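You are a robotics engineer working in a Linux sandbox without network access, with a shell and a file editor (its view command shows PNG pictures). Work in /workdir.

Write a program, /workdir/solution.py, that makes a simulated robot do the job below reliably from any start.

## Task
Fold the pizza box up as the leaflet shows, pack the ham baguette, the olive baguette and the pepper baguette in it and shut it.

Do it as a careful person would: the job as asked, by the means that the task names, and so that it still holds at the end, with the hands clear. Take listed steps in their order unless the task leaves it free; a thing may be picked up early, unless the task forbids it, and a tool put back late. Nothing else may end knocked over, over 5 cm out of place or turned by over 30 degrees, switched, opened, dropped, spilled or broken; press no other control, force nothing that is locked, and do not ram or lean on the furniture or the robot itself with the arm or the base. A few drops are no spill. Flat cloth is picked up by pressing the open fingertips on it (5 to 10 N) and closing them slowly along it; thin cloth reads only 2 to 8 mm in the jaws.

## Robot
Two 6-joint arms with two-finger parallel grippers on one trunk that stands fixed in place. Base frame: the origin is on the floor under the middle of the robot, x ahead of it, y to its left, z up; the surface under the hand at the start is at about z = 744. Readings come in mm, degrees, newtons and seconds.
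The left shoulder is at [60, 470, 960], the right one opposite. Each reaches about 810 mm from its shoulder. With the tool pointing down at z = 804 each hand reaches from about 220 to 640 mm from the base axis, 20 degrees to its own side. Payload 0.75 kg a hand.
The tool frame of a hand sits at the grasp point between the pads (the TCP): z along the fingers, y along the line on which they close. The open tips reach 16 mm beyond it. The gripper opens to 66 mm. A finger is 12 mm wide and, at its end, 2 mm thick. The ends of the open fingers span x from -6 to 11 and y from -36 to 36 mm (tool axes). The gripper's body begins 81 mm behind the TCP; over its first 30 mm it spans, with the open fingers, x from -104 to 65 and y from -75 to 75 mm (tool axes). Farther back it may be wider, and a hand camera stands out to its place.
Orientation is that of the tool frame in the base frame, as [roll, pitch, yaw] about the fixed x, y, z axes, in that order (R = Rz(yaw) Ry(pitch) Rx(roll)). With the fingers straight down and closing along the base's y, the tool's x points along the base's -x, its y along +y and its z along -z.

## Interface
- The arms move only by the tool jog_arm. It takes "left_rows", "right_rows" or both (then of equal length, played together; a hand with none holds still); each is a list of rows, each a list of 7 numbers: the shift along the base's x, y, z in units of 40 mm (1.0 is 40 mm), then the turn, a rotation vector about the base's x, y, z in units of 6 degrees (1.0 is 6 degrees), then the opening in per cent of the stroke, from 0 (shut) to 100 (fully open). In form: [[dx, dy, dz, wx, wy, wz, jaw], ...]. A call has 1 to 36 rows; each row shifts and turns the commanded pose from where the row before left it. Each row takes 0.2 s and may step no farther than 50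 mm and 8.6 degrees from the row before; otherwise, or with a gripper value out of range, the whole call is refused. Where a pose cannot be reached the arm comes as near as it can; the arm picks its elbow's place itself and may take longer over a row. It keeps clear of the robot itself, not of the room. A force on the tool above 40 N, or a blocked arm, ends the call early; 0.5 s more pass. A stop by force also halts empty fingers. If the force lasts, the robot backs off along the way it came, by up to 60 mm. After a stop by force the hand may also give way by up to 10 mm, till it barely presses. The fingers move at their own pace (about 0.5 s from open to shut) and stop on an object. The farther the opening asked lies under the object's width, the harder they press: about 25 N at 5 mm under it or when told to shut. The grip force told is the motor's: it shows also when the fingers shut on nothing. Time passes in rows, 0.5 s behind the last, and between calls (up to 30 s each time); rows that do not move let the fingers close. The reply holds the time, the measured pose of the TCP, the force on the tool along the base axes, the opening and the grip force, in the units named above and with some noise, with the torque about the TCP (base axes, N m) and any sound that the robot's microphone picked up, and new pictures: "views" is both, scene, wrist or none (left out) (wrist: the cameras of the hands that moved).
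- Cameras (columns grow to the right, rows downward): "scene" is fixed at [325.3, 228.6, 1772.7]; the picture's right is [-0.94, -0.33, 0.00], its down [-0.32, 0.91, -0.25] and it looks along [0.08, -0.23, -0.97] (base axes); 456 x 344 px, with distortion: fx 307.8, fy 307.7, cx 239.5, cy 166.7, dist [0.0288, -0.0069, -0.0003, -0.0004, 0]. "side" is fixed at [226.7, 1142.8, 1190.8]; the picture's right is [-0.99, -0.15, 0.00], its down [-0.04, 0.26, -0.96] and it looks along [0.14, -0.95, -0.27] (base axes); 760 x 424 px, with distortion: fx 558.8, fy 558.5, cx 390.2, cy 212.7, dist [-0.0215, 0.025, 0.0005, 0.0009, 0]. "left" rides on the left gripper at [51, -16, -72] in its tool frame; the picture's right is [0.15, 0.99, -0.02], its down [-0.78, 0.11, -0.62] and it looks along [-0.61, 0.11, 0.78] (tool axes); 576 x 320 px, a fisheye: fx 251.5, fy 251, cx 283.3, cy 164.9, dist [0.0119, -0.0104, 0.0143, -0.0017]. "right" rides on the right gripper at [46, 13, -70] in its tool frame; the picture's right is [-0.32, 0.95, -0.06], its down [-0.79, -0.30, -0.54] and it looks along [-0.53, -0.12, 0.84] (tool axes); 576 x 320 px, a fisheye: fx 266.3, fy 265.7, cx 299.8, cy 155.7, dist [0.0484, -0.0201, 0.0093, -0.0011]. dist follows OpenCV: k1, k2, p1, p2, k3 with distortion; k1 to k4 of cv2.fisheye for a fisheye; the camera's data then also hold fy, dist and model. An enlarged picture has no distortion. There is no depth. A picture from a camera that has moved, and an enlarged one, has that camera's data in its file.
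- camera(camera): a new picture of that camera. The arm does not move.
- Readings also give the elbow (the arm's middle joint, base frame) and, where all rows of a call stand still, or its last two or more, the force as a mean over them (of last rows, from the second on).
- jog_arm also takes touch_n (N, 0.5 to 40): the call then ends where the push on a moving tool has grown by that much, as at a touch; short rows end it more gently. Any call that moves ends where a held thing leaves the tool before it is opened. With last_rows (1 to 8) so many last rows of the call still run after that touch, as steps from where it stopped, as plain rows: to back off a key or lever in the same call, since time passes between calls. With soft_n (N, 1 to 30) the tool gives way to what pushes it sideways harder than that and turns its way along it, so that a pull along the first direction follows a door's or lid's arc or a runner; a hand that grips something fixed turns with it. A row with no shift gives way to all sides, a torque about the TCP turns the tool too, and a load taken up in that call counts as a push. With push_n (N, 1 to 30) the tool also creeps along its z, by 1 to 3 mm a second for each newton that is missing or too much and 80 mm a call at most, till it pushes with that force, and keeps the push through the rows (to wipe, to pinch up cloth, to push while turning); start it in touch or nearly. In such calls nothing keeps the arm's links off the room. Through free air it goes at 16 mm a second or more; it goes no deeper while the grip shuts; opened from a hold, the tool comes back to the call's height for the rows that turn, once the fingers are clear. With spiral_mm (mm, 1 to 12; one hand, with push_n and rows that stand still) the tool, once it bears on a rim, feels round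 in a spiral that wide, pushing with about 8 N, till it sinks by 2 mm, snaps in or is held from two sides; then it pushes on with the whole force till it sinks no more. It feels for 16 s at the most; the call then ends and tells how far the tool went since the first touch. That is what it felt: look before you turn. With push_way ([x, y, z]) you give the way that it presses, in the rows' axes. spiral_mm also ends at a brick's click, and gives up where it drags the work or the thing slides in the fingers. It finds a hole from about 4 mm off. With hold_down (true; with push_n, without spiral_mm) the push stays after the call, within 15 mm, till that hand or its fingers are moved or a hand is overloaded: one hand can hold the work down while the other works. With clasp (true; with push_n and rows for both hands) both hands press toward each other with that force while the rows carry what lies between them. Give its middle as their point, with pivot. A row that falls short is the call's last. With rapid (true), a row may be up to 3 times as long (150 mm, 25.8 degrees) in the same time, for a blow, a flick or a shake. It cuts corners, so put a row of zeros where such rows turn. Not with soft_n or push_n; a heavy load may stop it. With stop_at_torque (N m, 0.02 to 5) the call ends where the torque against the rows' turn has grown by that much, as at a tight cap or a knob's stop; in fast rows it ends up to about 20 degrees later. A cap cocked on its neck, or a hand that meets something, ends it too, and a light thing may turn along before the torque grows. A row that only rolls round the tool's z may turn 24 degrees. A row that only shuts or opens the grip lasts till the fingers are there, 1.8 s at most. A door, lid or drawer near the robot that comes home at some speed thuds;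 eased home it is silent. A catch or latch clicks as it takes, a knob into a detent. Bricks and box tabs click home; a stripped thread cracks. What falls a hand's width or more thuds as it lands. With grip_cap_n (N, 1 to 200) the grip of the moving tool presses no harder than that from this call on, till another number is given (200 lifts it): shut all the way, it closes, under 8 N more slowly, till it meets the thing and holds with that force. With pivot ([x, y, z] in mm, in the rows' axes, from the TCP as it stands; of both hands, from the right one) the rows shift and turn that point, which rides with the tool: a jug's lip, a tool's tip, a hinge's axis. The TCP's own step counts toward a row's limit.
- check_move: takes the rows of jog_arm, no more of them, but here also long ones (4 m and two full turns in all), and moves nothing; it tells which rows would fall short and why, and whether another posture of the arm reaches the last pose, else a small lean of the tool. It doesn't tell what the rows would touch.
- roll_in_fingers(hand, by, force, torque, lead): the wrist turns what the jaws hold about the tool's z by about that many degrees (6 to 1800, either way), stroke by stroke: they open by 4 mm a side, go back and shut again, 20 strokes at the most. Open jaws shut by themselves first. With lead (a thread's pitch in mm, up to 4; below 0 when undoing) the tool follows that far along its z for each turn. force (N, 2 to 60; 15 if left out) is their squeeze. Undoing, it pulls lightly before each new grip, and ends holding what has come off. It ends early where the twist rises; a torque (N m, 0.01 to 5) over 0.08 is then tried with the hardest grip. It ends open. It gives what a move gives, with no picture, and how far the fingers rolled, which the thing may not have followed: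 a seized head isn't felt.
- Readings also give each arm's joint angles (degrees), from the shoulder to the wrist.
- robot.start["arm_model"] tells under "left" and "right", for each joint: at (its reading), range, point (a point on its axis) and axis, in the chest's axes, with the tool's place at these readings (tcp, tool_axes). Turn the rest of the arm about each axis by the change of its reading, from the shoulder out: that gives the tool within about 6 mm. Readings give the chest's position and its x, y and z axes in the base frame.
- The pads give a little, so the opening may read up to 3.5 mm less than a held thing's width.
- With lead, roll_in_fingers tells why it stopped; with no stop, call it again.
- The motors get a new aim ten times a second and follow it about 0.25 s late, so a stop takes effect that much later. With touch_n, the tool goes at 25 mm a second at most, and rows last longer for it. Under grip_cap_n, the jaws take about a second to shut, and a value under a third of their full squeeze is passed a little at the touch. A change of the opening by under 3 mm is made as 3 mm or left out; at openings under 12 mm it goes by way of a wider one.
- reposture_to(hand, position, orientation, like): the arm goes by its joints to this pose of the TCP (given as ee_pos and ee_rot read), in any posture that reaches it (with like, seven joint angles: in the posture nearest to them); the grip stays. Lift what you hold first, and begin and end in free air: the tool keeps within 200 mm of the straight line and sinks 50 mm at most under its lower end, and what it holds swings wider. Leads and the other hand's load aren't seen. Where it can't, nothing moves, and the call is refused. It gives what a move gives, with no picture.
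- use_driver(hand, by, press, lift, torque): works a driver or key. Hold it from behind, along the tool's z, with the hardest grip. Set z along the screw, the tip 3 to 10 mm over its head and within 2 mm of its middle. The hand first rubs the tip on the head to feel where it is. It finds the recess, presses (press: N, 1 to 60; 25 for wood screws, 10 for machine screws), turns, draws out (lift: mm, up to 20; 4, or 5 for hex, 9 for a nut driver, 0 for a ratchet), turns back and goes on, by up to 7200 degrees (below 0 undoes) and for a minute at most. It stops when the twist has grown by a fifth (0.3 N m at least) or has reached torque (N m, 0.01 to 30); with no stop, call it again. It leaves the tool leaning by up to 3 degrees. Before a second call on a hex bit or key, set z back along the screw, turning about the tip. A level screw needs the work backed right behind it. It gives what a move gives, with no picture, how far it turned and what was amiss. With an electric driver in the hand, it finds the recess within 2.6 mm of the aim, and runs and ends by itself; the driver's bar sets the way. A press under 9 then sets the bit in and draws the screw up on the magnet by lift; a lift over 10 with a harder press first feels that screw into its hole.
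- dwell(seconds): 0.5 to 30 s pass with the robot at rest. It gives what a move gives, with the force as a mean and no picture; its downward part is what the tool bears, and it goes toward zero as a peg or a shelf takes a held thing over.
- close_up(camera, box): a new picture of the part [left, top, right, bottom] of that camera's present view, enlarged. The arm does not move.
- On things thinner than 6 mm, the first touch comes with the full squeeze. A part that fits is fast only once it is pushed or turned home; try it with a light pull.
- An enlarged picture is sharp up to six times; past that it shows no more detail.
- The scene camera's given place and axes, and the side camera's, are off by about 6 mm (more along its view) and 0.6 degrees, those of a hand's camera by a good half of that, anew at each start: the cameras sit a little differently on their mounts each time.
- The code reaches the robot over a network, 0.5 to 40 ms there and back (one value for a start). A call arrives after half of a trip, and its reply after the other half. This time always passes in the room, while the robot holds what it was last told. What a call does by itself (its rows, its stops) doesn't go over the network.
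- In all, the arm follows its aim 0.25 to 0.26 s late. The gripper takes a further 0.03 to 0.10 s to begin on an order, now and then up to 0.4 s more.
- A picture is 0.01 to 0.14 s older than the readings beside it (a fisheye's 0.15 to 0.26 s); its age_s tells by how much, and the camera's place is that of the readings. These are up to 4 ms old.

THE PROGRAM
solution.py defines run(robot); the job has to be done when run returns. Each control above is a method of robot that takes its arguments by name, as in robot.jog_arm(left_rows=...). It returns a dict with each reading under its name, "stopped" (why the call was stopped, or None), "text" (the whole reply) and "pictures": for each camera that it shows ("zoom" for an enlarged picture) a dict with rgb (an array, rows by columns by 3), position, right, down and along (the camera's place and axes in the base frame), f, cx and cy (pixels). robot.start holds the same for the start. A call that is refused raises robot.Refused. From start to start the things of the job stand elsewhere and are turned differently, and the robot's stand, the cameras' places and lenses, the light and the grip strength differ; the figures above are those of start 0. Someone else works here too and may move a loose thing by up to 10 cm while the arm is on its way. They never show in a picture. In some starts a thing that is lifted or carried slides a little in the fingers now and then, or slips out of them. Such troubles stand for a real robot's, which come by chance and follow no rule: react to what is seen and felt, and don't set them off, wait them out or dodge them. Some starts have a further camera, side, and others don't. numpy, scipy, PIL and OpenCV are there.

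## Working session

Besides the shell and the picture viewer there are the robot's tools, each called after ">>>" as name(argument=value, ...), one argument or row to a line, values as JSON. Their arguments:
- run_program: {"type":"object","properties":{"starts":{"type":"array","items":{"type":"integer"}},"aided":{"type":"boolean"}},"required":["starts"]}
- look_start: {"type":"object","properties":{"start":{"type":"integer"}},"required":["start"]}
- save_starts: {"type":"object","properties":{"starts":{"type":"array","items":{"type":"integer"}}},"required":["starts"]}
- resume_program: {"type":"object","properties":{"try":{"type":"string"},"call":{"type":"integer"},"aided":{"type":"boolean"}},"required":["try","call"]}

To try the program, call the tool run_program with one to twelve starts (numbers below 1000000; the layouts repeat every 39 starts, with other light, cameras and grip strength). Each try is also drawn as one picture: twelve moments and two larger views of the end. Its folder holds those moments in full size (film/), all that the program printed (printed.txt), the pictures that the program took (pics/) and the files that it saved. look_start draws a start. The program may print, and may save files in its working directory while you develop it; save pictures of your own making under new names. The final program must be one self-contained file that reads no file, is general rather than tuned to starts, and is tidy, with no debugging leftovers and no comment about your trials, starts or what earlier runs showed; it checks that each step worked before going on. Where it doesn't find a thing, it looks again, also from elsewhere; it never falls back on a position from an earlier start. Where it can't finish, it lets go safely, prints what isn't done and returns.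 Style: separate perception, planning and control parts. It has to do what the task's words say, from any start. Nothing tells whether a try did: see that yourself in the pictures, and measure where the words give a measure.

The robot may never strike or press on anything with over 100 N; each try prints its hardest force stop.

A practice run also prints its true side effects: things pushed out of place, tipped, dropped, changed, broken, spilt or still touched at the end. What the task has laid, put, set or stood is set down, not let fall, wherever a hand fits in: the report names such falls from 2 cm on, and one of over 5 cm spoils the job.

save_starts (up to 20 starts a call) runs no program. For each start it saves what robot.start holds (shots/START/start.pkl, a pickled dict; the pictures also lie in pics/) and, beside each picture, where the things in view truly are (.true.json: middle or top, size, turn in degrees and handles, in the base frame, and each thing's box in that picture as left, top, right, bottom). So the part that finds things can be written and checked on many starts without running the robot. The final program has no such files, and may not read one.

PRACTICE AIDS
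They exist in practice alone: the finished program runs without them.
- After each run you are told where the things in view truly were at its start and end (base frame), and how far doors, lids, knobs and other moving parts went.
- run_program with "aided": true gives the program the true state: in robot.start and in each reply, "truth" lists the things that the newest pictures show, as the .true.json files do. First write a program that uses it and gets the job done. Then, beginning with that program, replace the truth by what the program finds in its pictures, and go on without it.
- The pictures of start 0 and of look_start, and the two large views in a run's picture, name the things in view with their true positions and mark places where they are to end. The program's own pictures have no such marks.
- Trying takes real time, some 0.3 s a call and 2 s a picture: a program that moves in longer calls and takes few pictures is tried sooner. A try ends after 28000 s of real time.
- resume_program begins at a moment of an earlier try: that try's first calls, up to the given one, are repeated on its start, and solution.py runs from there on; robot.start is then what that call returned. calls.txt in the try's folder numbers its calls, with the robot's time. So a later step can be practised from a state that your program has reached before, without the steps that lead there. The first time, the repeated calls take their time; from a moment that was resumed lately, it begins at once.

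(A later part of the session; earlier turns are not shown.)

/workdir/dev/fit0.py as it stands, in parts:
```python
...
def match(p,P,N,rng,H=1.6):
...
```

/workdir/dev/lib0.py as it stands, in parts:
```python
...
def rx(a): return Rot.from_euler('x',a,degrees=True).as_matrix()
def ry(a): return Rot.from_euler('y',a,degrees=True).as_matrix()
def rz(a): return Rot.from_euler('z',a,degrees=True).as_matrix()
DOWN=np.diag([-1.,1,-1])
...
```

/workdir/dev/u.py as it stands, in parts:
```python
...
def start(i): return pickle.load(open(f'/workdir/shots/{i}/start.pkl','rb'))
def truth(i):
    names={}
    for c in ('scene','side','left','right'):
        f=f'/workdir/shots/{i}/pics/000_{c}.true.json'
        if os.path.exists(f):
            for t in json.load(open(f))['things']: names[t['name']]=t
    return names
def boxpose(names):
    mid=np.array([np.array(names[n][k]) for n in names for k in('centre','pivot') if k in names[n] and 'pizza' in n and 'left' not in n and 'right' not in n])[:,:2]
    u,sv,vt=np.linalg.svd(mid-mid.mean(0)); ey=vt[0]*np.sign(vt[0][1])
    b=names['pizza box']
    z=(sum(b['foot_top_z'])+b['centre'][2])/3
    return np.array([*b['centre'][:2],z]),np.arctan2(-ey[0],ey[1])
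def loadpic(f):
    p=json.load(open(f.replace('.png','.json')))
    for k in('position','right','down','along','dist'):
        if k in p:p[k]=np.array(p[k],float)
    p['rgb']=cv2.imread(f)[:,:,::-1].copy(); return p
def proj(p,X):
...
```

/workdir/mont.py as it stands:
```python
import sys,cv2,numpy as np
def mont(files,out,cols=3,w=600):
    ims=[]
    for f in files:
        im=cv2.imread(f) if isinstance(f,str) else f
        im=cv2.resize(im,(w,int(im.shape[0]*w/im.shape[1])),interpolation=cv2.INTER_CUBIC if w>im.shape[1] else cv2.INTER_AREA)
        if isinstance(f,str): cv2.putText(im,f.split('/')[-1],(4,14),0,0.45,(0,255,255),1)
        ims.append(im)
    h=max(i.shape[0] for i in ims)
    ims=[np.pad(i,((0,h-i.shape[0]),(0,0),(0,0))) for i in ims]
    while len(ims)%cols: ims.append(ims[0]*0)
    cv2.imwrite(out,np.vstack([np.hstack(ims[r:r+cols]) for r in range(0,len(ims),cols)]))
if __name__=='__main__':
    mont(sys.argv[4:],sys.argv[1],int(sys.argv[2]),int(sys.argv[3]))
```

```bash
cd /workdir; cat > dev/fit1.py <<'E'
from dev.fit0 import *
def frames(h,q,g=np.zeros(8)):
    R0=rz(q[0]); p0=SH[h]+g[3:6]; R1=R0@ry(q[1]); p2=p0+R1@[60,0,300+g[0]]; R2=R1@ry(q[2]-90); p4=p2+R2@[300+g[1],0,0]
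    R3=R2@rx(q[3]);R4=R3@ry(q[4]);R5=R4@rx(q[5]); pt=p4+R5@[199.8+g[2],0,0]
    return np.array([p0,p0,p2,p4,p4,p4]),np.array([[0,0,1],R0[:,1],R0[:,1],R2[:,0],R3[:,1],R4[:,0]]),pt,R5@ry(90)
def grav(h,q):
    P,A,pt,R=frames(h,q); t=np.zeros(6)
    for m,c,k in((.79,P[1]+.69*(P[2]-P[1]),2),(.32,P[2]+.35*(P[3]-P[2]),3),(.41,P[2]+.84*(P[3]-P[2]),4),(.115,P[4]+47*A[5],5),(.6,pt+R@[-12,0,-90],6)):
        t[:k]+=(np.cross(c-P[:k],[0,0,-9.81e-3*m])*A[:k]).sum(1)
    return t
def jac(h,q):
    P,A,pt,R=frames(h,q); return np.c_[np.cross(A,pt-P),A].T
E
cat > /tmp/a.py <<'E'
from dev.fit1 import *
D=pickle.load(open('/tmp/pnp.pkl','rb'));o,a=boxpose(truth(12))
P=OP@rz(np.degrees(a)).T+o;N=ON@rz(np.degrees(a)).T
for h in D:
    fs=sorted(glob.glob(f'runs/004_start12/pics/*_{h}.png'))[1:]
    d=D[h]; Q=[];G=[];C=[];T=[]
    for l,p,x,sd,m in d:
        tp=np.array(l[h+'_ee_pos']); R=Rot.from_euler('xyz',l[h+'_ee_rot'],degrees=True).as_matrix()
        q=ik(h,tp,R,qof(h,l));Q.append(q);G.append(grav(h,q)); C.append(np.r_[R.T@(p['position']-tp),R.T@p['right'],R.T@p['down'],R.T@p['along']])
        T.append(jac(h,q).T@np.r_[np.array(l[h+'_contact_force'])/1e3,l[h+'_wrist_torque']])
    C=np.mean(C,0).reshape(4,3); M=[e[4] for e in d]; pics=[loadpic(f) for f in fs]
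    def cam(i,x):
        q=Q[i]+x[:6]+x[12:18]*G[i]+x[18:24]*np.tanh(T[i]/[.2,.5,.3,.1,.1,.03])+x[32:38]*(Q[i]-np.mean(Q,0))/100
        _,_,pt,R=frames(h,q,x[24:32]); Rc=R@Rot.from_rotvec(np.radians(x[9:12])).as_matrix()
        return dict(pics[i],position=pt+R@(C[0]+x[6:9]),right=Rc@C[1],down=Rc@C[2],along=Rc@C[3]),pt
    x=np.zeros(38)
    for name,use in(('off',[0,0,0,0,0]),('+grav',[1,0,0,0,0]),('+base',[1,0,0,1,0]),('+links',[1,0,1,1,0]),('+play',[1,1,1,1,0]),('+gain',[1,1,1,1,1])):
        pr=np.r_[[3]*6,[3]*3,[.5]*3,[2*use[0]]*6,[use[1]]*6,[3*use[2]]*3,[3*use[3]]*3,0,0,[2*use[4]]*6]; k=pr>0
        def full(y): z=np.zeros(38);z[k]=y;return z
        f=lambda y:np.concatenate([((proj(cam(i,full(y))[0],m[0])-m[1])*m[2]).sum(1) for i,m in enumerate(M)]+[y/pr[k]])
        for fs_ in(3,.5):
            r=least_squares(f,x[k],loss='soft_l1',f_scale=fs_,max_nfev=12);x=full(r.x)
            M=[match(cam(i,x)[0],P,N,6) for i in range(len(M))]
        print(h,name,np.median(np.abs(r.fun)).round(2),*[v for v in np.split(x,[6,12,18,24,32]) if v.any()])
        E=[pnp(cam(i,x)[0],o,a,cam(i,x)[1])[0] for i in range(len(M))]; print('   resid',np.sqrt(np.median(np.square(E),0))*1.48)
E
time ./py /tmp/a.py | tr -s ' '
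```

```text
right off 0.44 [ 1.99 0.57 -0.31 -5.24 -0.84 4.63] [-6.18 2.87 -5. 0.35 -0.1 -0. ]
 resid [1.9 1.47 0.88 0.21 0.73 0.22]
right +grav 0.39 [ 2. 0.45 -0.17 -5.25 -0.72 4.62] [-6.11 2.83 -5.02 0.33 -0.07 -0. ] [-0. 0.02 -0.05 0.05 -0.54 4.53]
 resid [1.83 1.64 1.03 0.18 0.71 0.22]
right +base 0.38 [ 1.78 -0.07 0.16 -5.21 -0.69 4.45] [-6.4 2.52 -6.15 0.3 -0.07 -0. ] [-0. 0.06 -0.07 0.06 -0.45 6.28] [ 0. 0. 0. -0.18 3.03 -1.78 0. 0. ]
 resid [1.98 1.39 1.35 0.17 0.68 0.12]
right +links 0.38 [ 1.8 0.17 0.08 -5.22 -0.68 4.48] [-6.38 2.56 -3.1 0.3 -0.08 -0. ] [ 0. 0.04 -0.08 -0. -0.49 6.05] [ 0.67 -0.82 -3.11 -0.16 2.88 -2.51 0. 0. ]
 resid [2.01 1.36 1.35 0.17 0.69 0.11]
right +play 0.37 [ 1.82 0.08 0.07 -5.22 -0.65 4.51] [-6.4 2.54 -3.15 0.3 -0.07 -0. ] [-0. 0.05 -0.08 0.02 -0.5 5.16] [ 0.02 -0. 0.01 0. -0.03 -0.06] [ 0.56 -0.32 -3.16 -0.31 2.49 -2.54 0. 0. ]
 resid [2.03 1.24 1.31 0.15 0.7 0.12]
right +gain 0.35 [ 1.84 -0.33 0.78 -5.28 -0.64 4.61] [-6.31 2.55 -3.88 0.29 -0.15 -0. ] [-0. 0.16 -0.46 0.92 0.31 1.91] [ 0.01 0. 0.01 -0. -0.04 -0.04] [ 1.13 -2.26 -3.9 -0.05 2.71 -4.77 0. 0. ] [ 0.03 -1.5 -0.27 0.56 0.71 0.02]
 resid [2.02 1.24 1.36 0.16 0.69 0.14]
left off 0.76 [-1.33 0.3 -0.59 4.57 0.74 -0.82] [-0.52 -0.79 0.48 -0.19 0. -0. ]
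 resid [2.63 2.51 2.03 0.37 0.5 0.27]
left +grav 0.69 [-1.35 0.52 -0.74 4.86 0.84 -0.91] [-0.33 -0.85 0.18 -0.19 0.03 -0. ] [ 0. -0.01 -0.02 -0.94 0.13 -3.28]
 resid [2.51 2.31 1.9 0.33 0.39 0.37]
left +base 0.7 [-1.04 -0.33 -0.01 4.97 0.88 -0.72] [-0.46 -0.45 -0.27 -0.07 0.04 -0.01] [ 0. 0.05 -0.1 -1.16 0.23 -0.11] [ 0. 0. 0. -1.53 -4.28 -1.56 0. 0. ]
 resid [2.64 4.03 1.83 0.35 0.36 0.42]
left +links 0.63 [-0.72 2.85 -1.62 5.09 0.83 -0.52] [ 0.3 0.23 -0.68 0.04 -0.07 -0.02] [ 0. -0.16 -0.05 -1.36 0.05 3.71] [ 2.43 -4.67 -0.68 -6.43 -5.78 1.66 0. 0. ]
 resid [3.32 3.98 2.39 0.4 0.41 0.51]
left +play 0.67 [-0.41 5.02 -3.01 5.37 0.75 -0.42] [ 1.53 1.13 -0.36 0.1 -0.34 -0.04] [ 0. -0.29 0.02 -1.63 0.15 3.4 ] [-0.04 0.02 0.12 -0.21 -0.07 0.07] [ 1.84 -6.34 -0.36 -12.39 -6.64 6.95 0. 0. ]
 resid [5.15 3.46 2.65 0.52 0.45 0.56]
left +gain 0.69 [-0.41 10.14 -6.03 4.95 0.66 -0.08] [ 0.33 -0.26 0.75 -0.33 0.01 0. ] [ 0. -1. 1.35 -0.31 -0.34 0.27] [-0.06 0.07 0.2 -0.37 -0.03 -0.05] [ -1.02 4.11 0.74 -15.62 -4.69 13.21 0. 0. ] [-1.12 7.41 0.9 0.64 0.27 0.28]
 resid [6.46 4.94 2.37 0.43 0.98 0.53]
real	0m39.562s
user	0m47.038s
sys	0m0.680s
```

```bash
cd /workdir; cat > /tmp/a.py <<'E'
from dev.fit1 import *
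D=pickle.load(open('/tmp/pnp.pkl','rb'));o,a=boxpose(truth(12))
P=OP@rz(np.degrees(a)).T+o;N=ON@rz(np.degrees(a)).T
rv=lambda v:Rot.from_rotvec(np.radians(v)).as_matrix()
for h in D:
    fs=sorted(glob.glob(f'runs/004_start12/pics/*_{h}.png'))[1:]
    d=D[h]; Q=[];G=[];C=[];T=[]
    for l,p,x,sd,m in d:
        tp=np.array(l[h+'_ee_pos']); R=Rot.from_euler('xyz',l[h+'_ee_rot'],degrees=True).as_matrix()
        q=ik(h,tp,R,qof(h,l));Q.append(q);G.append(grav(h,q)); C.append(np.r_[R.T@(p['position']-tp),R.T@p['right'],R.T@p['down'],R.T@p['along']])
        T.append(jac(h,q).T@np.r_[np.array(l[h+'_contact_force'])/1e3,l[h+'_wrist_torque']])
    print(np.std(C,0).max())
    C=np.mean(C,0).reshape(4,3); M=[e[4] for e in d]; pics=[loadpic(f) for f in fs]
    def cam(i,x):
        q=Q[i]+x[:6]+x[12:18]*G[i]+x[18:24]*np.tanh(G[i]/[1,.1,.1,.05,.05,.005])
        _,_,pt,R=frames(h,q,np.r_[x[24:30]]); R=rv(x[30:33])@R;pt=o+rv(x[33:36])@(pt-o); Rc=R@rv(x[9:12])
        return dict(pics[i],position=pt+R@x[6:9]+Rc@C[0],right=Rc@C[1],down=Rc@C[2],along=Rc@C[3]),pt
    x=np.zeros(36)
    for name,use in(('off',[0,0,0,0,0,0]),('+grav',[1,0,0,0,0,0]),('+play',[1,1,0,0,0,0]),('+base',[1,1,0,1,0,0]),('+rot',[1,1,1,1,1,1])):
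        pr=np.r_[[3]*6,[3]*3,[3]*3,[2*use[0]]*6,[use[1]]*6,[3*use[2]]*3,[3*use[3]]*3,[2*use[4]]*3,[2*use[5]]*3]; k=pr>0
        def full(y): z=np.zeros(36);z[k]=y;return z
        f=lambda y:np.concatenate([((proj(cam(i,full(y))[0],m[0])-m[1])*m[2]).sum(1) for i,m in enumerate(M)]+[y/pr[k]])
        for fs_ in(3,1,.5):
            r=least_squares(f,x[k],loss='cauchy',f_scale=fs_,max_nfev=12);x=full(r.x)
            M=[match(cam(i,x)[0],P,N,6) for i in range(len(M))]
        print(h,name,np.median(np.abs(r.fun)).round(2),*[v for v in np.split(x,[6,12,18,24,30]) if v.any()])
        E=[pnp(cam(i,x)[0],o,a,cam(i,x)[1])[0] for i in range(len(M))]; print('   resid',np.sqrt(np.median(np.square(E),0))*1.48)
E
time ./py /tmp/a.py | tr -s ' '
```

```text
0.15815264398658765
right off 0.38 [ 1.96 0.59 -0.38 -5.22 -0.75 0.46] [-6.27 1.78 -4.96 0.3 -0.12 4.08]
 resid [1.93 1.69 0.86 0.18 0.66 0.28]
right +grav 0.36 [ 1.97 0.43 -0.24 -5.24 -0.64 0.45] [-6.21 1.87 -4.75 0.29 -0.1 4.11] [-0. 0.01 -0.04 0.17 -0.56 4.52]
 resid [1.83 1.83 0.87 0.2 0.62 0.24]
right +play 0.35 [ 1.97 0.39 -0.21 -5.26 -0.61 0.46] [-6.18 1.92 -4.91 0.3 -0.09 4.12] [-0. 0.02 -0.03 0. -0.42 -3.91] [ 0. 0.04 -0.02 0. -0.11 0.15]
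 resid [1.98 2. 0.99 0.21 0.66 0.21]
right +base 0.32 [ 1.83 0.12 0.02 -5.23 -0.68 0.45] [-6.61 1.78 -4.92 0.31 -0.09 4.05] [ 0. 0.04 -0.05 0.17 -0.32 -2.11] [-0. 0.01 0. 0.03 -0.02 0.14] [ 0. 0. 0. -0.08 2.6 0. ]
 resid [2.1 1.11 1.34 0.15 0.67 0.15]
right +rot 0.28 [ 1.82 -0.33 0.57 -5.23 -0.94 0.47] [-6.49 1.16 -3.71 0.14 -0.14 3.88] [ 0. 0.06 -0.08 0.04 -0.12 -0.37] [ 0. -0.03 0.06 0.01 -0.02 0.02] [-0.82 -0.08 -0.46 0.3 3.78 0.24] [-0.15 -0.44 -0.18 -0.15 -0.6 0.07]
 resid [1.14 1.08 1. 0.12 0.33 0.14]
0.15930825310267924
left off 0.62 [-1.33 0.18 -0.43 4.61 0.73 -0.37] [ 0.03 -0.31 0.27 -0.23 -0.11 -0.36]
 resid [2.5 2.96 1.78 0.34 0.44 0.18]
left +grav 0.58 [-1.37 1.01 -0.89 4.63 0.85 -0.4 ] [-0.56 -0.43 -1.16 -0.23 0.02 -0.4 ] [ 0. -0.05 -0. -0.32 -0.09 -2.03]
 resid [2.31 2.43 1.48 0.3 0.4 0.21]
left +play 0.53 [-1.38 0.5 -0.57 4.43 0.78 -0.38] [ 0.06 -0.26 -0.86 -0.21 -0.13 -0.38] [-0. -0.02 -0.02 -0.81 -0.2 -6.2 ] [-0. 0.05 -0.06 0.44 0.08 0.1 ]
 resid [2.15 3.02 1.84 0.34 0.43 0.21]
left +base 0.52 [-1.19 0.46 -0.57 4.39 0.75 -0.33] [ 0.52 -0.17 -0.21 -0.18 -0.22 -0.33] [ 0. 0. 0.02 -1.12 -0.07 -11.11] [-0. 0.05 -0.06 0.59 0.06 0.28] [ 0. 0. 0. -0.64 -3.33 2.1 ]
 resid [1.57 3.78 2.12 0.26 0.36 0.38]
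left +rot 0.51 [-1.42 4.11 -1.93 4.4 0.76 -0.18] [ 1.9 -0.09 -0.41 -0.05 -0.35 -0.18] [ 0. -0.11 0.02 -1.65 0.37 -8.9 ] [-0. 0.05 -0.08 1.23 0.01 0.32] [ 3.83 -3.65 -0.77 0.06 -8.32 21.13] [-1.03 -0.86 0.94 -2.27 -1.28 -0.42]
 resid [3.64 4.06 2.7 0.4 0.44 0.45]
real	0m48.695s
user	1m6.674s
sys	0m0.740s
```

```bash
cd /workdir; cat > /tmp/a.py <<'E'
from dev.fit1 import *
L=pickle.load(open('runs/004_start12/log.pkl','rb'))
rv=lambda v:Rot.from_rotvec(np.radians(v)).as_matrix()
for h in('right','left'):
    ls=[l for l in L if h+'_rows' in l['kw'] ]; ls=[L[0]]+ls
    R0=L[0]['cmd'][h][1]; Q=[];G=[];T=[]
    ls=[l for l in ls if qof(h,l)[2]>22]
    for l in ls:
        tp=np.array(l[h+'_ee_pos']); R=Rot.from_euler('xyz',l[h+'_ee_rot'],degrees=True).as_matrix()
        q=ik(h,tp,R,qof(h,l));Q.append(q);G.append(grav(h,q))
        T.append(jac(h,q).T@np.r_[np.array(l[h+'_contact_force'])/1e3,l[h+'_wrist_torque']])
    Q,G,T=map(np.array,(Q,G,T)); w=np.array([1 if l['kw'].get('views') else .3 for l in ls])
    def err(x): return np.array([q-ik(h,l['cmd'][h][0]+x[:3],l['cmd'][h][1]@R0.T@rv(x[3:6])@DOWN,q) for l,q in zip(ls,Q)])
    f=lambda x:((err(x)-x[6:12]*G-x[12:18]*T)*w[:,None]).ravel()
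    r=least_squares(f,np.zeros(18),loss='soft_l1',f_scale=.1);x=r.x
    print(h,x[:6],x[6:12],x[12:],r.fun.reshape(-1,6).std(0))
    E=err(x)-x[6:12]*G
    for l,e,t,g in list(zip(ls,E,T,G))[:92]:
        if l['kw'].get('views') or l['n']==0: print(l['n'],e,t,g[1:3])
E
time ./py /tmp/a.py | tr -s ' '
```

```text
right [ 1.4 1.18 8.5 0.58 -0.14 0.1 ] [-27.5 0.13 0.13 0.15 0.46 0.56] [ 0.1 0.34 0.11 -0.22 -0.04 2.03] [0.1 0.65 0.11 0.16 0.13 0.17]
0 [ 0.1 0.04 -0.34 -0.06 0.35 0.2 ] [0.27 0.22 0.19 0.1 0.06 0. ] [6.95 3.42]
1 [ 0.24 -0.92 -0.26 0.11 0.13 0.39] [ 0.1 -2.1 -1.96 0.12 -0.31 0.07] [6.69 2.73]
37 [-0.18 1.53 -0.41 -0.06 0.26 -0.19] [-1.24 0.77 -3.46 0.2 -2.17 0.02] [7. 3.06]
73 [-0.01 1.42 -0.67 0.02 0.17 0.41] [ 0.38 0.48 -3.54 0.4 -2.81 0.07] [6.36 3.08]
74 [-0.26 -0.94 -0.18 -0.09 0.07 -0.03] [-0.19 -1.81 -1.08 -0.11 0.08 -0.03] [6.27 2.67]
75 [ 0.09 1.52 -0.68 -0.48 0.19 0.36] [-0.3 0.26 -3.77 0.31 -1.93 0.01] [5.57 3.18]
76 [-0.07 -0.72 0.24 -0.07 0.19 -0.19] [-0.13 0.58 3.67 0.01 1.72 0.06] [6.17 2.74]
77 [-0.22 -0.66 0.33 0.08 -0.43 -0.05] [-0.28 1.85 5.09 -0.21 3.11 0.01] [7.77 3.51]
78 [ 0.06 1.49 -0.4 0.04 -0.07 0.05] [ 0.67 1.03 -2.84 -0.09 -1.52 0.05] [5.8 2.73]
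79 [ 0.06 -0.74 0.33 -0.6 -0.02 0.28] [-0.17 1.44 4.66 -0.32 2.59 -0.06] [7. 3.25]
80 [-0. 1.29 -0.19 -0.33 -0.19 -0.06] [ 0.77 0.38 -3.23 -0.15 -1.51 0.04] [4.52 2.48]
81 [-0.03 -0.76 0.52 -0.17 -0.28 0.68] [-0.6 0.59 4.07 0.15 1.87 0.08] [5.21 2.45]
82 [-0.17 -0.72 0.59 0.21 -0.32 -0.05] [-0.11 0.03 2.24 -0.1 1.89 0.02] [8.01 3.22]
83 [ 0.03 1.23 -0.17 0.18 0.03 0. ] [-0.47 -1.03 -4.42 -0.09 -2.95 -0.01] [8.08 3.29]
84 [ 0.23 1.58 -0.15 -0.12 -0.24 0.08] [ 0.27 1.58 -1.84 0.14 -2.03 0.01] [7.24 3.27]
85 [-0.12 1.24 -0.59 0.22 0.1 -0.1 ] [ 1.04 -0.29 -3.79 -0.21 -2.29 0.03] [6.8 3.17]
86 [ 0.18 -0.95 0.65 -0.04 -0.27 -0.06] [ 2.18 1.97 5.22 -0.24 3.95 -0.03] [8.91 3.38]
87 [ 0.07 1.48 -0.14 -0.53 -0.47 0.42] [-0.41 0.77 -2.79 -0.07 -2.14 0.04] [7.01 3.35]
88 [ 0.16 -1. 0.61 0.26 -0.08 -0.03] [-0.41 2.32 5.55 0.01 3.55 0.08] [8.45 3.4 ]
89 [ 0.15 1.48 -0.25 -0.44 -0.04 0. ] [-0.22 -0.32 -4.57 -0.16 -2.9 -0.02] [6.86 3.01]
90 [ 0.13 -0.91 0.86 -0.14 -0.47 -0.09] [ 0.54 1.16 3.88 0.16 2.38 -0.01] [7.26 3.31]
91 [-0.17 1.26 -0.21 0.36 -0.14 -0.09] [-0.37 0.21 -3.56 -0.22 -2. 0.09] [5.49 3.14]
left [ 5.82 6.39 26.78 -2.58 -2.59 1.96] [-255.77 0.76 -0.35 -42.75 -1.42 -136.23] [ 1.04 0.43 0.12 1.49 0.04 -4.17] [ 3.6 5.53 11.99 23.03 17.28 27.02]
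0 [-2.26 0.27 2.67 0.1 -0.71 -0.46] [ 0.05 -0. 0.02 0.04 0.02 0.01] [4.09 3.36]
98 [-1.6 -3.44 0.63 7. 0.27 -1.31] [-0.29 1.99 4.99 0.14 3.66 0.01] [8.7 3.66]
134 [-0.47 1.18 -0.28 0.14 1.43 0.13] [-0.27 0.66 -3.18 -0.23 -1.79 0.06] [6.19 3.08]
170 [-2.55 -2.94 3.39 0.28 -6.43 13.8 ] [-0.76 -1.24 1.73 0.18 0.65 -0.02] [7.14 2.94]
171 [ 10.75 0.61 7.64 -25.4 44.81 108.44] [ 0.18 2.49 -1.37 -0.02 0.38 0.02] [6.91 2.84]
172 [ 0.56 23.12 -57.8 -16.2 56.03 73.15] [ 0.54 1.64 5.93 0.05 7.39 -0.01] [9.3 3.44]
173 [ 6.91 17.09 -13.81 -0.88 29.05 80.07] [ 1.89 1.28 -2.43 -0.58 -2.14 0.04] [7.05 2.44]
174 [ 4.05 1.59 14.33 -34.45 -6.14 101.98] [-1.02 -0.43 2.41 0.96 1.72 0.09] [7.8 3.12]
176 [-4.3 -4.11 28.53 12.51 66.31 -2.01] [-0.23 2.99 -0.54 -0.01 -0.05 -0.02] [6.28 2.93]
177 [ 2.93 18.4 -18.52 -4.52 36.38 35.31] [-2.04 -1.1 1.64 0.72 1.9 -0.04] [7.92 2.39]
179 [ 4.9 25.85 -45.04 -7.26 53.4 30.86] [ 2.58 -0.29 -4.13 -0.22 -4.5 -0.03] [8.73 3.29]
180 [-5.11 5.57 21.67 2.17 73.31 19.87] [ 0.68 2.95 -0.36 -0.19 -0.85 -0.02] [6.97 2.49]
181 [ 0.98 12.16 -7.9 63.18 40.13 -0.26] [ 0.54 2.51 -0.58 -0.1 -0.92 0.08] [6.96 2.47]
182 [ 14.42 11.73 -26.93 -54.94 18.7 135.57] [-0.16 2.06 2.37 0.45 0.62 -0.03] [7.05 3.43]
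183 [ 0.98 23.19 -66.78 71.66 62.12 5.69] [-2.21 1.8 4.43 0.4 3.86 0.02] [8.83 3.35]
185 [ 10.46 11.81 -17.22 -37.34 15.84 81.67] [ 1.62 0.48 -3.33 -0.43 -2.83 0.01] [7.98 3.28]
191 [ 19.54 2.7 -5.81 167.4 26.86 -6.46] [ 1.67 2.35 -1.58 -0.56 -1.6 0.03] [6.69 2.45]
192 [15.22 3.79 -6.41 61.04 61.17 92.8 ] [-2.16 -0.8 2.13 0.79 1.48 -0. ] [7.49 2.72]
real	0m9.333s
user	0m14.500s
sys	0m0.060s
```

```bash
cd /workdir; mkdir -p src; cat > src/a_kin.py <<'E'
import cv2
import numpy as np
from scipy.ndimage import map_coordinates
from scipy.optimize import least_squares
from scipy.spatial.transform import Rotation

# ======================================================================================
# Geometry and kinematics (millimetres and degrees throughout)
# ======================================================================================

HANDS = ("left", "right")
UP = np.array([0.0, 0.0, 1.0])
DOWN = np.diag([-1.0, 1.0, -1.0])
FLANGE = np.array([[0.0, 0.0, 1.0], [0.0, 1.0, 0.0], [-1.0, 0.0, 0.0]])
UPPER_ARM = np.array([60.0, 0.0, 300.0])
FOREARM = 300.0
HAND = 199.8
TIP = 16.0
STROKE = 66.0
JOINT_LOW = np.array([-175.0, -104.0, 2.0, -175.0, -105.0, -175.0])
JOINT_HIGH = np.array([175.0, 70.0, 178.0, 175.0, 126.0, 175.0])


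def vec(*values):
    return np.array(values, float)


def unit(v):
    return v / np.maximum(np.linalg.norm(v, axis=-1, keepdims=True), 1e-12)


def sin(angle):
    return np.sin(np.radians(angle))


def cos(angle):
    return np.cos(np.radians(angle))


def atan2(y, x):
    return np.degrees(np.arctan2(y, x))


def wrap(angle, period=360.0):
    return (angle + period / 2) % period - period / 2


def rx(angle):
    c, s = cos(angle), sin(angle)
    return np.array([[1, 0, 0], [0, c, -s], [0, s, c]])


def ry(angle):
    c, s = cos(angle), sin(angle)
    return np.array([[c, 0, s], [0, 1, 0], [-s, 0, c]])


def rz(angle):
    c, s = cos(angle), sin(angle)
    return np.array([[c, -s, 0], [s, c, 0], [0, 0, 1]])


def turn(rotvec):
    """Rotation matrix of a rotation vector."""
    return cv2.Rodrigues(np.radians(np.asarray(rotvec, float)))[0]


def turn_of(matrix):
    """Rotation vector of a rotation matrix."""
    return np.degrees(Rotation.from_matrix(matrix).as_rotvec())


def lean(heading, tilt):
    """Rotation that swings a downward tool's tip by `tilt` towards `heading`."""
    return turn(tilt * vec(sin(heading), -cos(heading), 0))


class Chain:
    """Kinematics of one six-joint arm."""

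    def __init__(self, shoulder):
        self.shoulder = np.asarray(shoulder, float)

    def frames(self, q):
        """Points on and directions of the joint axes, then the TCP's place and axes."""
        r0 = rz(q[0])
        elbow = self.shoulder + r0 @ ry(q[1]) @ UPPER_ARM
        r2 = r0 @ ry(q[1] + q[2] - 90)
        wrist = elbow + FOREARM * r2[:, 0]
        r4 = r2 @ rx(q[3]) @ ry(q[4])
        points = np.array([self.shoulder, self.shoulder, elbow, wrist, wrist, wrist])
        axes = np.array([UP, r0[:, 1], r0[:, 1], r2[:, 0], r4[:, 1], r4[:, 0]])
        return points, axes, wrist + HAND * r4[:, 0], r4 @ rx(q[5]) @ FLANGE

    def pose(self, q):
        return self.frames(q)[2:]

    def jacobian(self, q):
        points, axes, tcp, _ = self.frames(q)
        return np.c_[np.radians(np.cross(axes, tcp - points)), axes].T

    def gravity(self, q):
        """Approximate torque of the arm's own weight on each joint."""
        points, axes, tcp, rot = self.frames(q)
        masses = ((0.79, points[1] + 0.69 * (points[2] - points[1]), 2),
                  (0.73, points[2] + 0.62 * (points[3] - points[2]), 3),
                  (0.72, tcp + rot @ vec(-10, 0, -100), 6))
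        torque = np.zeros(6)
        for mass, centre, n in masses:
            arm = centre - points[:n]
            torque[:n] += 9.81e-3 * mass * (arm[:, 0] * axes[:n, 1] - arm[:, 1] * axes[:n, 0])
        return torque

    def joints(self, tcp, rot, near):
        """Elbow-up joint angles for a pose, nearest to `near`; None if out of reach."""
        wrist = tcp - HAND * rot[:, 2] - self.shoulder
        upper, span = np.linalg.norm(UPPER_ARM), np.linalg.norm(wrist)
        if not 60 < span < upper + FOREARM - 0.5:
            return None
        crook = atan2(UPPER_ARM[0], UPPER_ARM[2])
        rise = np.degrees(np.arccos((upper ** 2 + span ** 2 - FOREARM ** 2) / (2 * upper * span)))
        bend = np.degrees(np.arccos((upper ** 2 + FOREARM ** 2 - span ** 2) / (2 * upper * FOREARM)))
        q0 = atan2(wrist[1], wrist[0])
        q1 = 90 - atan2(wrist[2], np.hypot(wrist[0], wrist[1])) - rise - crook
        q2 = 180 - bend + crook
        m = (rz(q0) @ ry(q1 + q2 - 90)).T @ rot @ FLANGE.T
        q3, q5 = atan2(m[1, 0], -m[2, 0]), atan2(m[0, 1], m[0, 2])
        q4 = atan2(np.hypot(m[0, 1], m[0, 2]), m[0, 0])
        options = [near + wrap(vec(q0, q1, q2, *w) - near) for w in ((q3, q4, q5), (q3 + 180, -q4, q5 + 180))]
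        return min(options, key=lambda q: np.abs(q - near).sum())


E
cat > src/b_ctl.py <<'E'
# ======================================================================================
# Control
# ======================================================================================


class Trouble(Exception):
    """A step cannot be carried out."""


class Servo:
    """Learns how far each soft joint rests from its command: sag under weight, and friction.

    The parameters are the sag per unit of torque (6), the friction band (6) and the unknown
    offset of the robot's commanded pose from the one tracked here (6).
    """

    def __init__(self, chain):
        self.chain = chain
        self.mean = np.r_[0, 0.17, 0.15, 0.2, 0.4, 0.3, 0.17, 1.15, 0.5, 0.2, 0.2, 0.15, np.zeros(6)]
        self.cov = np.diag(np.r_[0, 0.03, 0.03, 0.3, 0.3, 0.3, 0.1, 0.4, 0.2, 0.1, 0.1, 0.1,
                                 3, 3, 4, 0.5, 0.5, 0.5] ** 2)

    def model(self, q, sense):
        jacobian = self.chain.jacobian(q)
        weight = np.diag([1, 1, 1, 9, 9, 9.0])
        inverse = np.linalg.solve(jacobian.T @ weight @ jacobian + 0.02 * np.eye(6), jacobian.T @ weight)
        inverse[:, 3:] = inverse[:, 3:] @ self.chain.pose(q)[1]
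        return np.c_[np.diag(self.chain.gravity(q)), -np.diag(sense), inverse]

    def command(self, q, sense):
        """The pose to command so that joints moving in `sense` come to rest at `q`."""
        tcp, rot = self.chain.pose(q - self.mean[:6] * self.chain.gravity(q) + self.mean[6:12] * sense)
        return tcp - self.mean[12:15], rot @ turn(-self.mean[15:])

    def learn(self, wanted, reached, sense, travel):
        """Update from the end of a move through free air."""
        use = travel > 1.5 * self.mean[6:12] + 0.2
        if not use.any():
            return
        h = self.model(reached, sense)[use]
        noise = np.diag(vec(0.08, 0.15, 0.15, 0.25, 0.2, 0.25)[use] ** 2)
        gain = self.cov @ h.T @ np.linalg.inv(h @ self.cov @ h.T + noise)
        self.mean = self.mean + gain @ (reached - wanted)[use]
        self.cov = self.cov - gain @ h @ self.cov

    def forget_offset(self):
        self.mean[12:] = 0
        self.cov[12:, :] = self.cov[:, 12:] = 0
        self.cov[12:, 12:] = np.diag(vec(6, 6, 10, 1, 1, 1) ** 2)


class Arm:
    """One arm. Poses are true ones, of the point midway between the fingertips."""

    def __init__(self, name, start):
        self.name = name
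        model = start["arm_model"][name]
        self.chain = Chain(vec(*start["chest position"]) + vec(*model["point"][1]))
        self.signs = np.where([1, 0, 0, 1, 0, 1], np.sign(model["axis"][0][2]), 1)
        self.servo = Servo(self.chain)
        self.zero_error = np.zeros(6)
        self.read(start)
        self.gap = self.width
        self.restart()

    def read(self, reply):
        rot = Rotation.from_euler("xyz", reply[self.name + "_ee_rot"], degrees=True).as_matrix()
        self.read_pose = vec(*reply[self.name + "_ee_pos"]), rot
        coarse = vec(*reply[self.name + "_joint angles"])[[0, 1, 3, 4, 5, 6]] * self.signs
        fine = self.chain.joints(*self.read_pose, coarse)
        self.q_read = coarse if fine is None or np.abs(fine - coarse).max() > 3 else fine
        self.width = reply[self.name + "_grip_width"]
        self.force = vec(*reply[self.name + "_contact_force"])

    def restart(self):
        """Take up the commanded pose afresh from where the arm rests."""
        self.sense, self.travel = np.zeros(6), np.zeros(6)
        self.q_aim = self.q_read.copy()
        self.sent = self.servo.command(self.q_read, self.sense)

    @property
    def q(self):
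        return self.q_read + self.zero_error

    def tip_pose(self, q):
        tcp, rot = self.chain.pose(q)
        return tcp + TIP * rot[:, 2], rot

    @property
    def pose(self):
        return self.tip_pose(self.q)

    @property
    def aim(self):
        return self.tip_pose(self.q_aim + self.zero_error)

    def solve(self, tip, rot, near):
        return self.chain.joints(tip - TIP * rot[:, 2], rot, near)

    def line(self, waypoints, step):
        """Joint path through (tip, rot, gap) waypoints, at most `step` mm a row."""
        (tip, rot), gap, q = self.aim, self.gap, self.q_aim + self.zero_error
        path = []
        for to_tip, to_rot, to_gap in waypoints:
            swing = turn_of(to_rot @ rot.T)
            n = int(np.ceil(max(np.linalg.norm(to_tip - tip) / step, np.linalg.norm(swing) / min(step, 5.5),
                                abs(to_gap - gap) / (3 * step), 1e-3) - 1e-6))
            for t in np.arange(1, n + 1) / n:
                q = self.solve(tip + t * (to_tip - tip), turn(t * swing) @ rot, q)
                if q is None or np.any(q - self.zero_error < JOINT_LOW) or np.any(q - self.zero_error > JOINT_HIGH):
                    raise Trouble(f"the {self.name} hand cannot reach {np.round(to_tip)}")
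                path.append((q, gap + t * (to_gap - gap)))
            tip, rot, gap = to_tip, to_rot, to_gap
        return path

    def rows_to(self, q, gap):
        """The rows that take the joints to `q`, with sag and friction made up for."""
        q = q - self.zero_error
        change = q - self.q_aim
        sense = np.where(np.abs(change) > 0.01, np.sign(change), self.sense)
        self.travel = np.where(sense == self.sense, self.travel, 0) + np.abs(change)
        tcp, rot = self.servo.command(q, sense)
        shift, swing = tcp - self.sent[0], turn_of(rot @ self.sent[1].T)
        self.sense, self.q_aim, self.sent, self.gap = sense, q, (tcp, rot), gap
        n = int(max(np.linalg.norm(shift) / 49, np.linalg.norm(swing) / 8.5)) + 1
        return [[*(shift / 40 / n).tolist(), *(swing / 6 / n).tolist(), self.jaw]] * n

    @property
    def jaw(self):
        return float(np.clip(100 * self.gap / STROKE, 0, 100))


class Rig:
    """The robot's two arms and its cameras."""

    def __init__(self, robot):
        self.robot = robot
        self.arms = {name: Arm(name, robot.start) for name in HANDS}
        self.left, self.right = self.arms["left"], self.arms["right"]
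        self.heard = ""

    def call(self, control, **arguments):
        reply = getattr(self.robot, control)(**arguments)
        if "left_ee_pos" in reply:
            for arm in self.arms.values():
                arm.read(reply)
        return reply

    def play(self, paths, free=False, **options):
        """Run joint paths ({arm: [(q, gap), ...]}) together."""
        length = max(len(path) for path in paths.values())
        rows = {arm: [] for arm in paths}
        for i in range(length):
            for arm, path in paths.items():
                rows[arm] += arm.rows_to(*path[min(i, len(path) - 1)])
            count = max(len(r) for r in rows.values())
            for arm in paths:
                rows[arm] += [[0.0] * 6 + [arm.jaw]] * (count - len(rows[arm]))
            if count > 32 or i == length - 1:
                reply = self.call("jog_arm", **{arm.name + "_rows": r for arm, r in rows.items()}, **options)
                if reply["stopped"]:
                    for arm in paths:
                        arm.servo.forget_offset()
                        arm.restart()
                    raise Trouble(f"a move was stopped: {reply['stopped']}")
                rows = {arm: [] for arm in paths}
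        if free:
            for arm in paths:
                arm.servo.learn(arm.q_aim, arm.q_read, arm.sense, arm.travel)

    def follow(self, arm, waypoints, step=8.0, **options):
        self.play({arm: arm.line(waypoints, step)}, **options)

    def go(self, arm, tip=None, rot=None, gap=None, step=8.0, **options):
        """Straight move; what is left out stays as it is."""
        aim_tip, aim_rot = arm.aim
        target = (aim_tip if tip is None else tip, aim_rot if rot is None else rot, arm.gap if gap is None else gap)
        self.follow(arm, [target], step, **options)


E
cat > dev/dbg.py <<'E'
import pickle
np.set_printoptions(precision=1,suppress=True,linewidth=170)
LOG=[];OUT=open('out.txt','w')
def say(*a): print(*a,file=OUT,flush=True)
_call=Rig.call
def _logged(self,control,**kw):
    r=_call(self,control,**kw); self.last=r
    LOG.append(dict({k:v for k,v in r.items() if k!='pictures'},name=control,kw=kw,st={h:dict(q=a.q,q_read=a.q_read,q_aim=a.q_aim,sense=a.sense,travel=a.travel,sent=a.sent,gap=a.gap,mean=a.servo.mean.copy(),cov=a.servo.cov.copy(),zero=a.zero_error,pose=a.pose,aim=a.aim) for h,a in self.arms.items()}))
    ex=[l for l in r['text'].split('\n') if l.split(':')[0] not in r and 'joints allow' not in l and l!='taken' and 'of its own' not in l or 'sound' in l or 'heard' in l]
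    if ex: say('  #',len(LOG),ex)
    return r
Rig.call=_logged
def savelog(): pickle.dump(LOG,open('log.pkl','wb'))
def _proj(p,X):
    d=np.asarray(X,float)-p['position']; return np.array([p['f']*(d@p['right'])/(d@p['along'])+p['cx'],p['f']*(d@p['down'])/(d@p['along'])+p['cy']]),d@p['along']
SHORT={'right side':'Rs','left side':'Ls','right front ear':'Rfe','left front ear':'Lfe','right back ear':'Rbe','left back ear':'Lbe','front wall':'fw','wall top':'wt','inner wall':'iw','back wall':'bw','lid':'lid','left lid wing':'Lw','right lid wing':'Rw','lid flap':'flap'}
def tstate(r):
    t={x['name']:x for x in r.get('truth',[])}; b=t.get('pizza box',{})
    return f"box {b.get('centre')} {b.get('yaw')} t{b.get('tilt')} "+' '.join(f"{s}={t['pizza box '+n]['now']:.0f}" for n,s in SHORT.items() if 'pizza box '+n in t and abs(t['pizza box '+n]['now'])>.5)
def keep(p,name):
    cv2.imwrite(f's_{len(LOG):03d}_{name}.png',p['rgb'][:,:,::-1]); pickle.dump({k:v for k,v in p.items() if k!='rgb'},open(f's_{len(LOG):03d}_{name}.pkl','wb'))
def snap(rig,name,at,size=250,cam='side',arm=None):
    if not hasattr(rig,'_c'): rig._c=dict(rig.robot.start['pictures'])
    if cam in HANDS: r=rig.call('camera',camera=cam); keep(r['pictures'][cam],name)
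    else:
        if cam not in rig._c: rig._c[cam]=rig.call('camera',camera=cam)['pictures'][cam]
        p=rig._c[cam]; u,z=_proj(p,at); H,W=p['rgb'].shape[:2]; w=min(W/2,size/2*p['f']/z); h=w*H/W
        u=np.clip(u,[w,h],[W-w,H-h])
        r=rig.call('close_up',camera=cam,box=[int(u[0]-w),int(u[1]-h),int(u[0]+w),int(u[1]+h)]); keep(r['pictures']['zoom'],name)
    say(len(LOG),name,tstate(r),*([] if arm is None else ['| err',arm.pose[0]-arm.aim[0],'F',arm.force,'w',arm.width]))
E
cat > dev/e2.py <<'E'
def run(robot):
    rig=Rig(robot); L,R=rig.left,rig.right
    R.zero_error=vec(1.97,.5,-.3,-5.24,-.8,4.6); L.zero_error=vec(-1.33,.25,-.5,4.6,.73,-.8)
    o=vec(404,-52,731.1); B=rz(3.4); W=lambda x,y,z:o+B@vec(x,y,z)
    try:
        for a in(0,45,90,135):
            p=vec(380,-200,800)
            rig.go(R,p,rz(a)@DOWN,66,step=30,free=True); snap(rig,f'g{a}',p+[0,0,130],560,arm=R)
            if a in(0,90): snap(rig,f't{a}',p+[0,0,40],200)
        rig.go(R,p,rz(90)@DOWN,0,step=30,free=True); snap(rig,'c90',p+[0,0,40],200,arm=R)
        rig.go(L,W(-20,70,60),lean(-50,40)@rz(-50)@DOWN,0,step=30,free=True)
        for z in(20,10,6,2,-2,-6):
            rig.go(L,W(-20,70,z),step=4); say(z,B.T@(L.pose[0]-o),L.force)
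        rig.go(R,W(0,-390,40),B@DOWN,0,step=30,free=True)
        for z in(20,10,6,3,0,-2):
            rig.go(R,W(0,-390,z),step=4); say(z,B.T@(R.pose[0]-o),R.force)
        for y in(-375,-370,-365,-360,-355):
            rig.go(R,W(0,y,-2),step=2); snap(rig,f'y{y}',W(0,-360,10),150,arm=R)
        snap(rig,'w',0,cam='right')
        rig.go(R,W(0,-360,30),step=2); snap(rig,'up',W(0,-360,10),150,arm=R)
        say(R.servo.mean.round(2).tolist())
    finally: savelog()
E
cat > mk <<'E'
#!/bin/bash
cd /workdir; cat src/[a-y]_*.py dev/dbg.py "$@" > solution.py; python3 -m py_compile solution.py
E
cat > last <<'E'
#!/bin/bash
cd /workdir; D=$(ls -d runs/* | sort -V | tail -1); echo $D; cat $D/out.txt | tr -s ' ' | sed 's/\.0\([], ]\)/\1/g'; tail -5 $D/printed.txt; ./py mont.py /tmp/m.png ${1:-4} ${2:-480} $(ls $D/s_*${3}*.png | sort -V)
E
chmod +x mk last; ./mk dev/e2.py; cat shots/12/pics/000_side.json
```

```text
{"position": [270.9, -888.4, 1092.7], "right": [0.9835, -0.1807, 0.0], "down": [-0.0585, -0.3182, -0.9462], "along": [0.171, 0.9306, -0.3235], "f": 506.6, "cx": 395.8, "cy": 217.7, "fy": 506.1, "dist": [-0.0234, 0.0085, 0.0015, -0.0021, 0], "model": "radial", "age_s": 0.033}
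```

>>> run_program(
  starts=[12],
  aided=true,
)

```text
start 12: the program ran to its end; ended at 43 s after 39 calls; force stops 0; side effects: order box is still touched; picture: runs/005_start12/film.png
truly, at the start (base frame, mm): pizza box middle [404.0, -52.0, 733.0], turned -177.0 degrees; ham baguette middle [377.0, 336.0, 745.0], turned 61.0 degrees; pizza box inside top [404.0, -53.0, 734.0], turned -177.0 degrees; olive baguette middle [536.0, 302.0, 745.0], turned -81.0 degrees; pepper baguette middle [449.0, 300.0, 745.0], turned -126.0 degrees; pizza box right side middle [289.0, -58.0, 733.0], turned to 0.0 degrees (shut 90.0, open 0.0); pizza box right front ear middle [281.0, 64.0, 733.0], turned to -0.0 degrees (shut 90.0, open 0.0); pizza box right back ear middle [296.0, -178.0, 733.0], turned to 0.0 degrees (shut 90.0, open 0.0); baking tray middle [466.0, 314.0, 737.0], turned 85.0 degrees; pizza box front wall middle [397.0, 69.0, 733.0], turned to -0.0 degrees (shut 90.0, open 0.0); pizza box back wall middle [411.0, -172.0, 733.0], turned to -0.0 degrees (shut 90.0, open 0.0); pizza box wall top middle [395.0, 96.0, 733.0], turned to -0.0 degrees (shut 90.0, open 0.0); pizza box inner wall middle [394.0, 123.0, 733.0], turned to 0.0 degrees (shut 90.0, open 0.0); pizza box left side middle [519.0, -45.0, 733.0], turned to 0.0 degrees (shut 90.0, open 0.0); pizza box right lid wing middle [313.0, -297.0, 733.0], turned to 0.0 degrees (shut 90.0, open 0.0); pizza box left front ear middle [512.0, 78.0, 733.0], turned to -0.0 degrees (shut 90.0, open 0.0)
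truly, at the end (base frame, mm): pizza box middle [409.0, -58.0, 733.0], turned -177.0 degrees; ham baguette middle [377.0, 336.0, 745.0], turned 61.0 degrees; pizza box inside top [409.0, -59.0, 734.0], turned -177.0 degrees; olive baguette middle [536.0, 302.0, 745.0], turned -81.0 degrees; pepper baguette middle [449.0, 300.0, 745.0], turned -126.0 degrees; pizza box lid flap middle [428.0, -405.0, 733.0], turned to 0.0 degrees (shut 90.0, open 0.0); pizza box front wall middle [402.0, 63.0, 733.0], turned to 0.0 degrees (shut 90.0, open 0.0); pizza box wall top middle [400.0, 90.0, 733.0], turned to -0.0 degrees (shut 90.0, open 0.0); pizza box right front ear middle [286.0, 58.0, 733.0], turned to 0.0 degrees (shut 90.0, open 0.0); pizza box inner wall middle [399.0, 117.0, 733.0], turned to -0.0 degrees (shut 90.0, open 0.0); pizza box right side middle [293.0, -64.0, 733.0], turned to 0.0 degrees (shut 90.0, open 0.0); pizza box lid middle [422.0, -294.0, 733.0], turned to -0.0 degrees (shut 90.0, open 0.0); pizza box left front ear middle [517.0, 71.0, 733.0], turned to 0.0 degrees (shut 90.0, open 0.0); pizza box right lid wing middle [316.0, -303.0, 733.0], turned to 0.0 degrees (shut 90.0, open 0.0); pizza box left side middle [524.0, -51.0, 733.0], turned to 0.0 degrees (shut 90.0, open 0.0); pizza box left lid wing middle [528.0, -291.0, 733.0], turned to 0.0 degrees (shut 90.0, open 0.0)
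truly, parts that move: pizza box right side turns from 90 (shut) to 0 (open) degrees: 0 at the start, 0 to 0 on the way, 0 at the end; pizza box right front ear turns from 90 (shut) to 0 (open) degrees: -0 at the start, -0 to -0 on the way, 0 at the end; pizza box right back ear turns from 90 (shut) to 0 (open) degrees: 0 at the start, 0 to 0 on the way, 0 at the end; pizza box front wall turns from 90 (shut) to 0 (open) degrees: -0 at the start, -0 to -0 on the way, 0 at the end; pizza box back wall turns from 90 (shut) to 0 (open) degrees: -0 at the start, -0 to -0 on the way, 0 at the end; pizza box wall top turns from 90 (shut) to 0 (open) degrees: -0 at the start, -0 to -0 on the way, -0 at the end; pizza box inner wall turns from 90 (shut) to 0 (open) degrees: 0 at the start, 0 to 0 on the way, -0 at the end; pizza box left side turns from 90 (shut) to 0 (open) degrees: 0 at the start, 0 to 0 on the way, 0 at the end
```

```bash
cd /workdir; ./last 3 640
```

```text
runs/005_start12
2 g0 box [404, -52, 733] -177 t0 | err [-1.2 -0.4 -2.9] F [2.4 2.3 4.7] w 66.0
3 t0 box [404, -52, 733] -177 t0 
5 g45 box [404, -52, 733] -177 t0 | err [-0.7 -2.3 -5.7] F [3.6 2.6 1.3] w 66.0
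7 g90 box [404, -52, 733] -177 t0 | err [-1.1 -2.1 -5.7] F [ 1.6 0.4 -1.2] w 66.0
8 t90 box [404, -52, 733] -177 t0 
10 g135 box [404, -52, 733] -177 t0 | err [-2.5 -1.8 -6. ] F [ 5.7 4.5 -2.1] w 66.0
12 c90 box [404, -52, 733] -177 t0 | err [-2.3 -2. -5.9] F [ 1.3 0.7 -2.4] w 0.0
20 [-20.6 66.1 21.3] [-1.7 3.3 3.6]
10 [-22.1 67.8 9.7] [-4.1 4.4 6.5]
6 [-21.6 66.4 9.7] [-7.2 6.8 10.2]
2 [-20. 64. 9.6] [-6.7 8.1 12.6]
-2 [-18.8 62.6 9.2] [-8. 8.2 15.6]
-6 [-17.7 61.7 9.5] [-8.6 9.6 17.7]
20 [ 2.4 -389.9 24.4] [0.8 0.4 5. ]
10 [ 2.5 -389.9 14.4] [1.8 1.2 5.4]
6 [ 3.6 -390.1 10.7] [-4. 1.3 5.5]
3 [ 4.2 -390.4 8.1] [-2.5 0.9 4.8]
0 [ 3.3 -390.3 4.5] [-5.5 -0.4 5.1]
-2 [ 3.5 -390.6 3.1] [-4.8 0.1 5. ]
28 y-375 box [409, -58, 733] -177 t0 | err [ 1.6 -0.7 3.7] F [-10.4 -1.7 3.4] w 0.0
30 y-370 box [409, -58, 733] -177 t0 | err [ 1.4 -0.6 3.8] F [-8. -2.1 3.8] w 0.0
32 y-365 box [409, -58, 733] -177 t0 | err [ 0.6 -0.3 3.8] F [-9. -0.9 2.3] w 0.0
34 y-360 box [409, -58, 733] -177 t0 | err [ 0.7 -0.2 4. ] F [-10.3 -1.9 2.6] w 0.0
36 y-355 box [409, -58, 733] -177 t0 | err [ 0.8 -0.2 3.4] F [-9.2 -2.8 3.2] w 0.0
37 w box [409, -58, 733] -177 t0 
39 up box [409, -58, 733] -177 t0 | err [-2.8 0. -2.5] F [-1.2 0. -7.4] w 0.0
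[0, 0.2, 0.16, 0.18, 0.46, 0.3, 0.09, 0.53, 0.3, 0.11, 0.2, 0.23, 0.72, -0.3, -2.24, 0.36, -0.05, -0.03]
```

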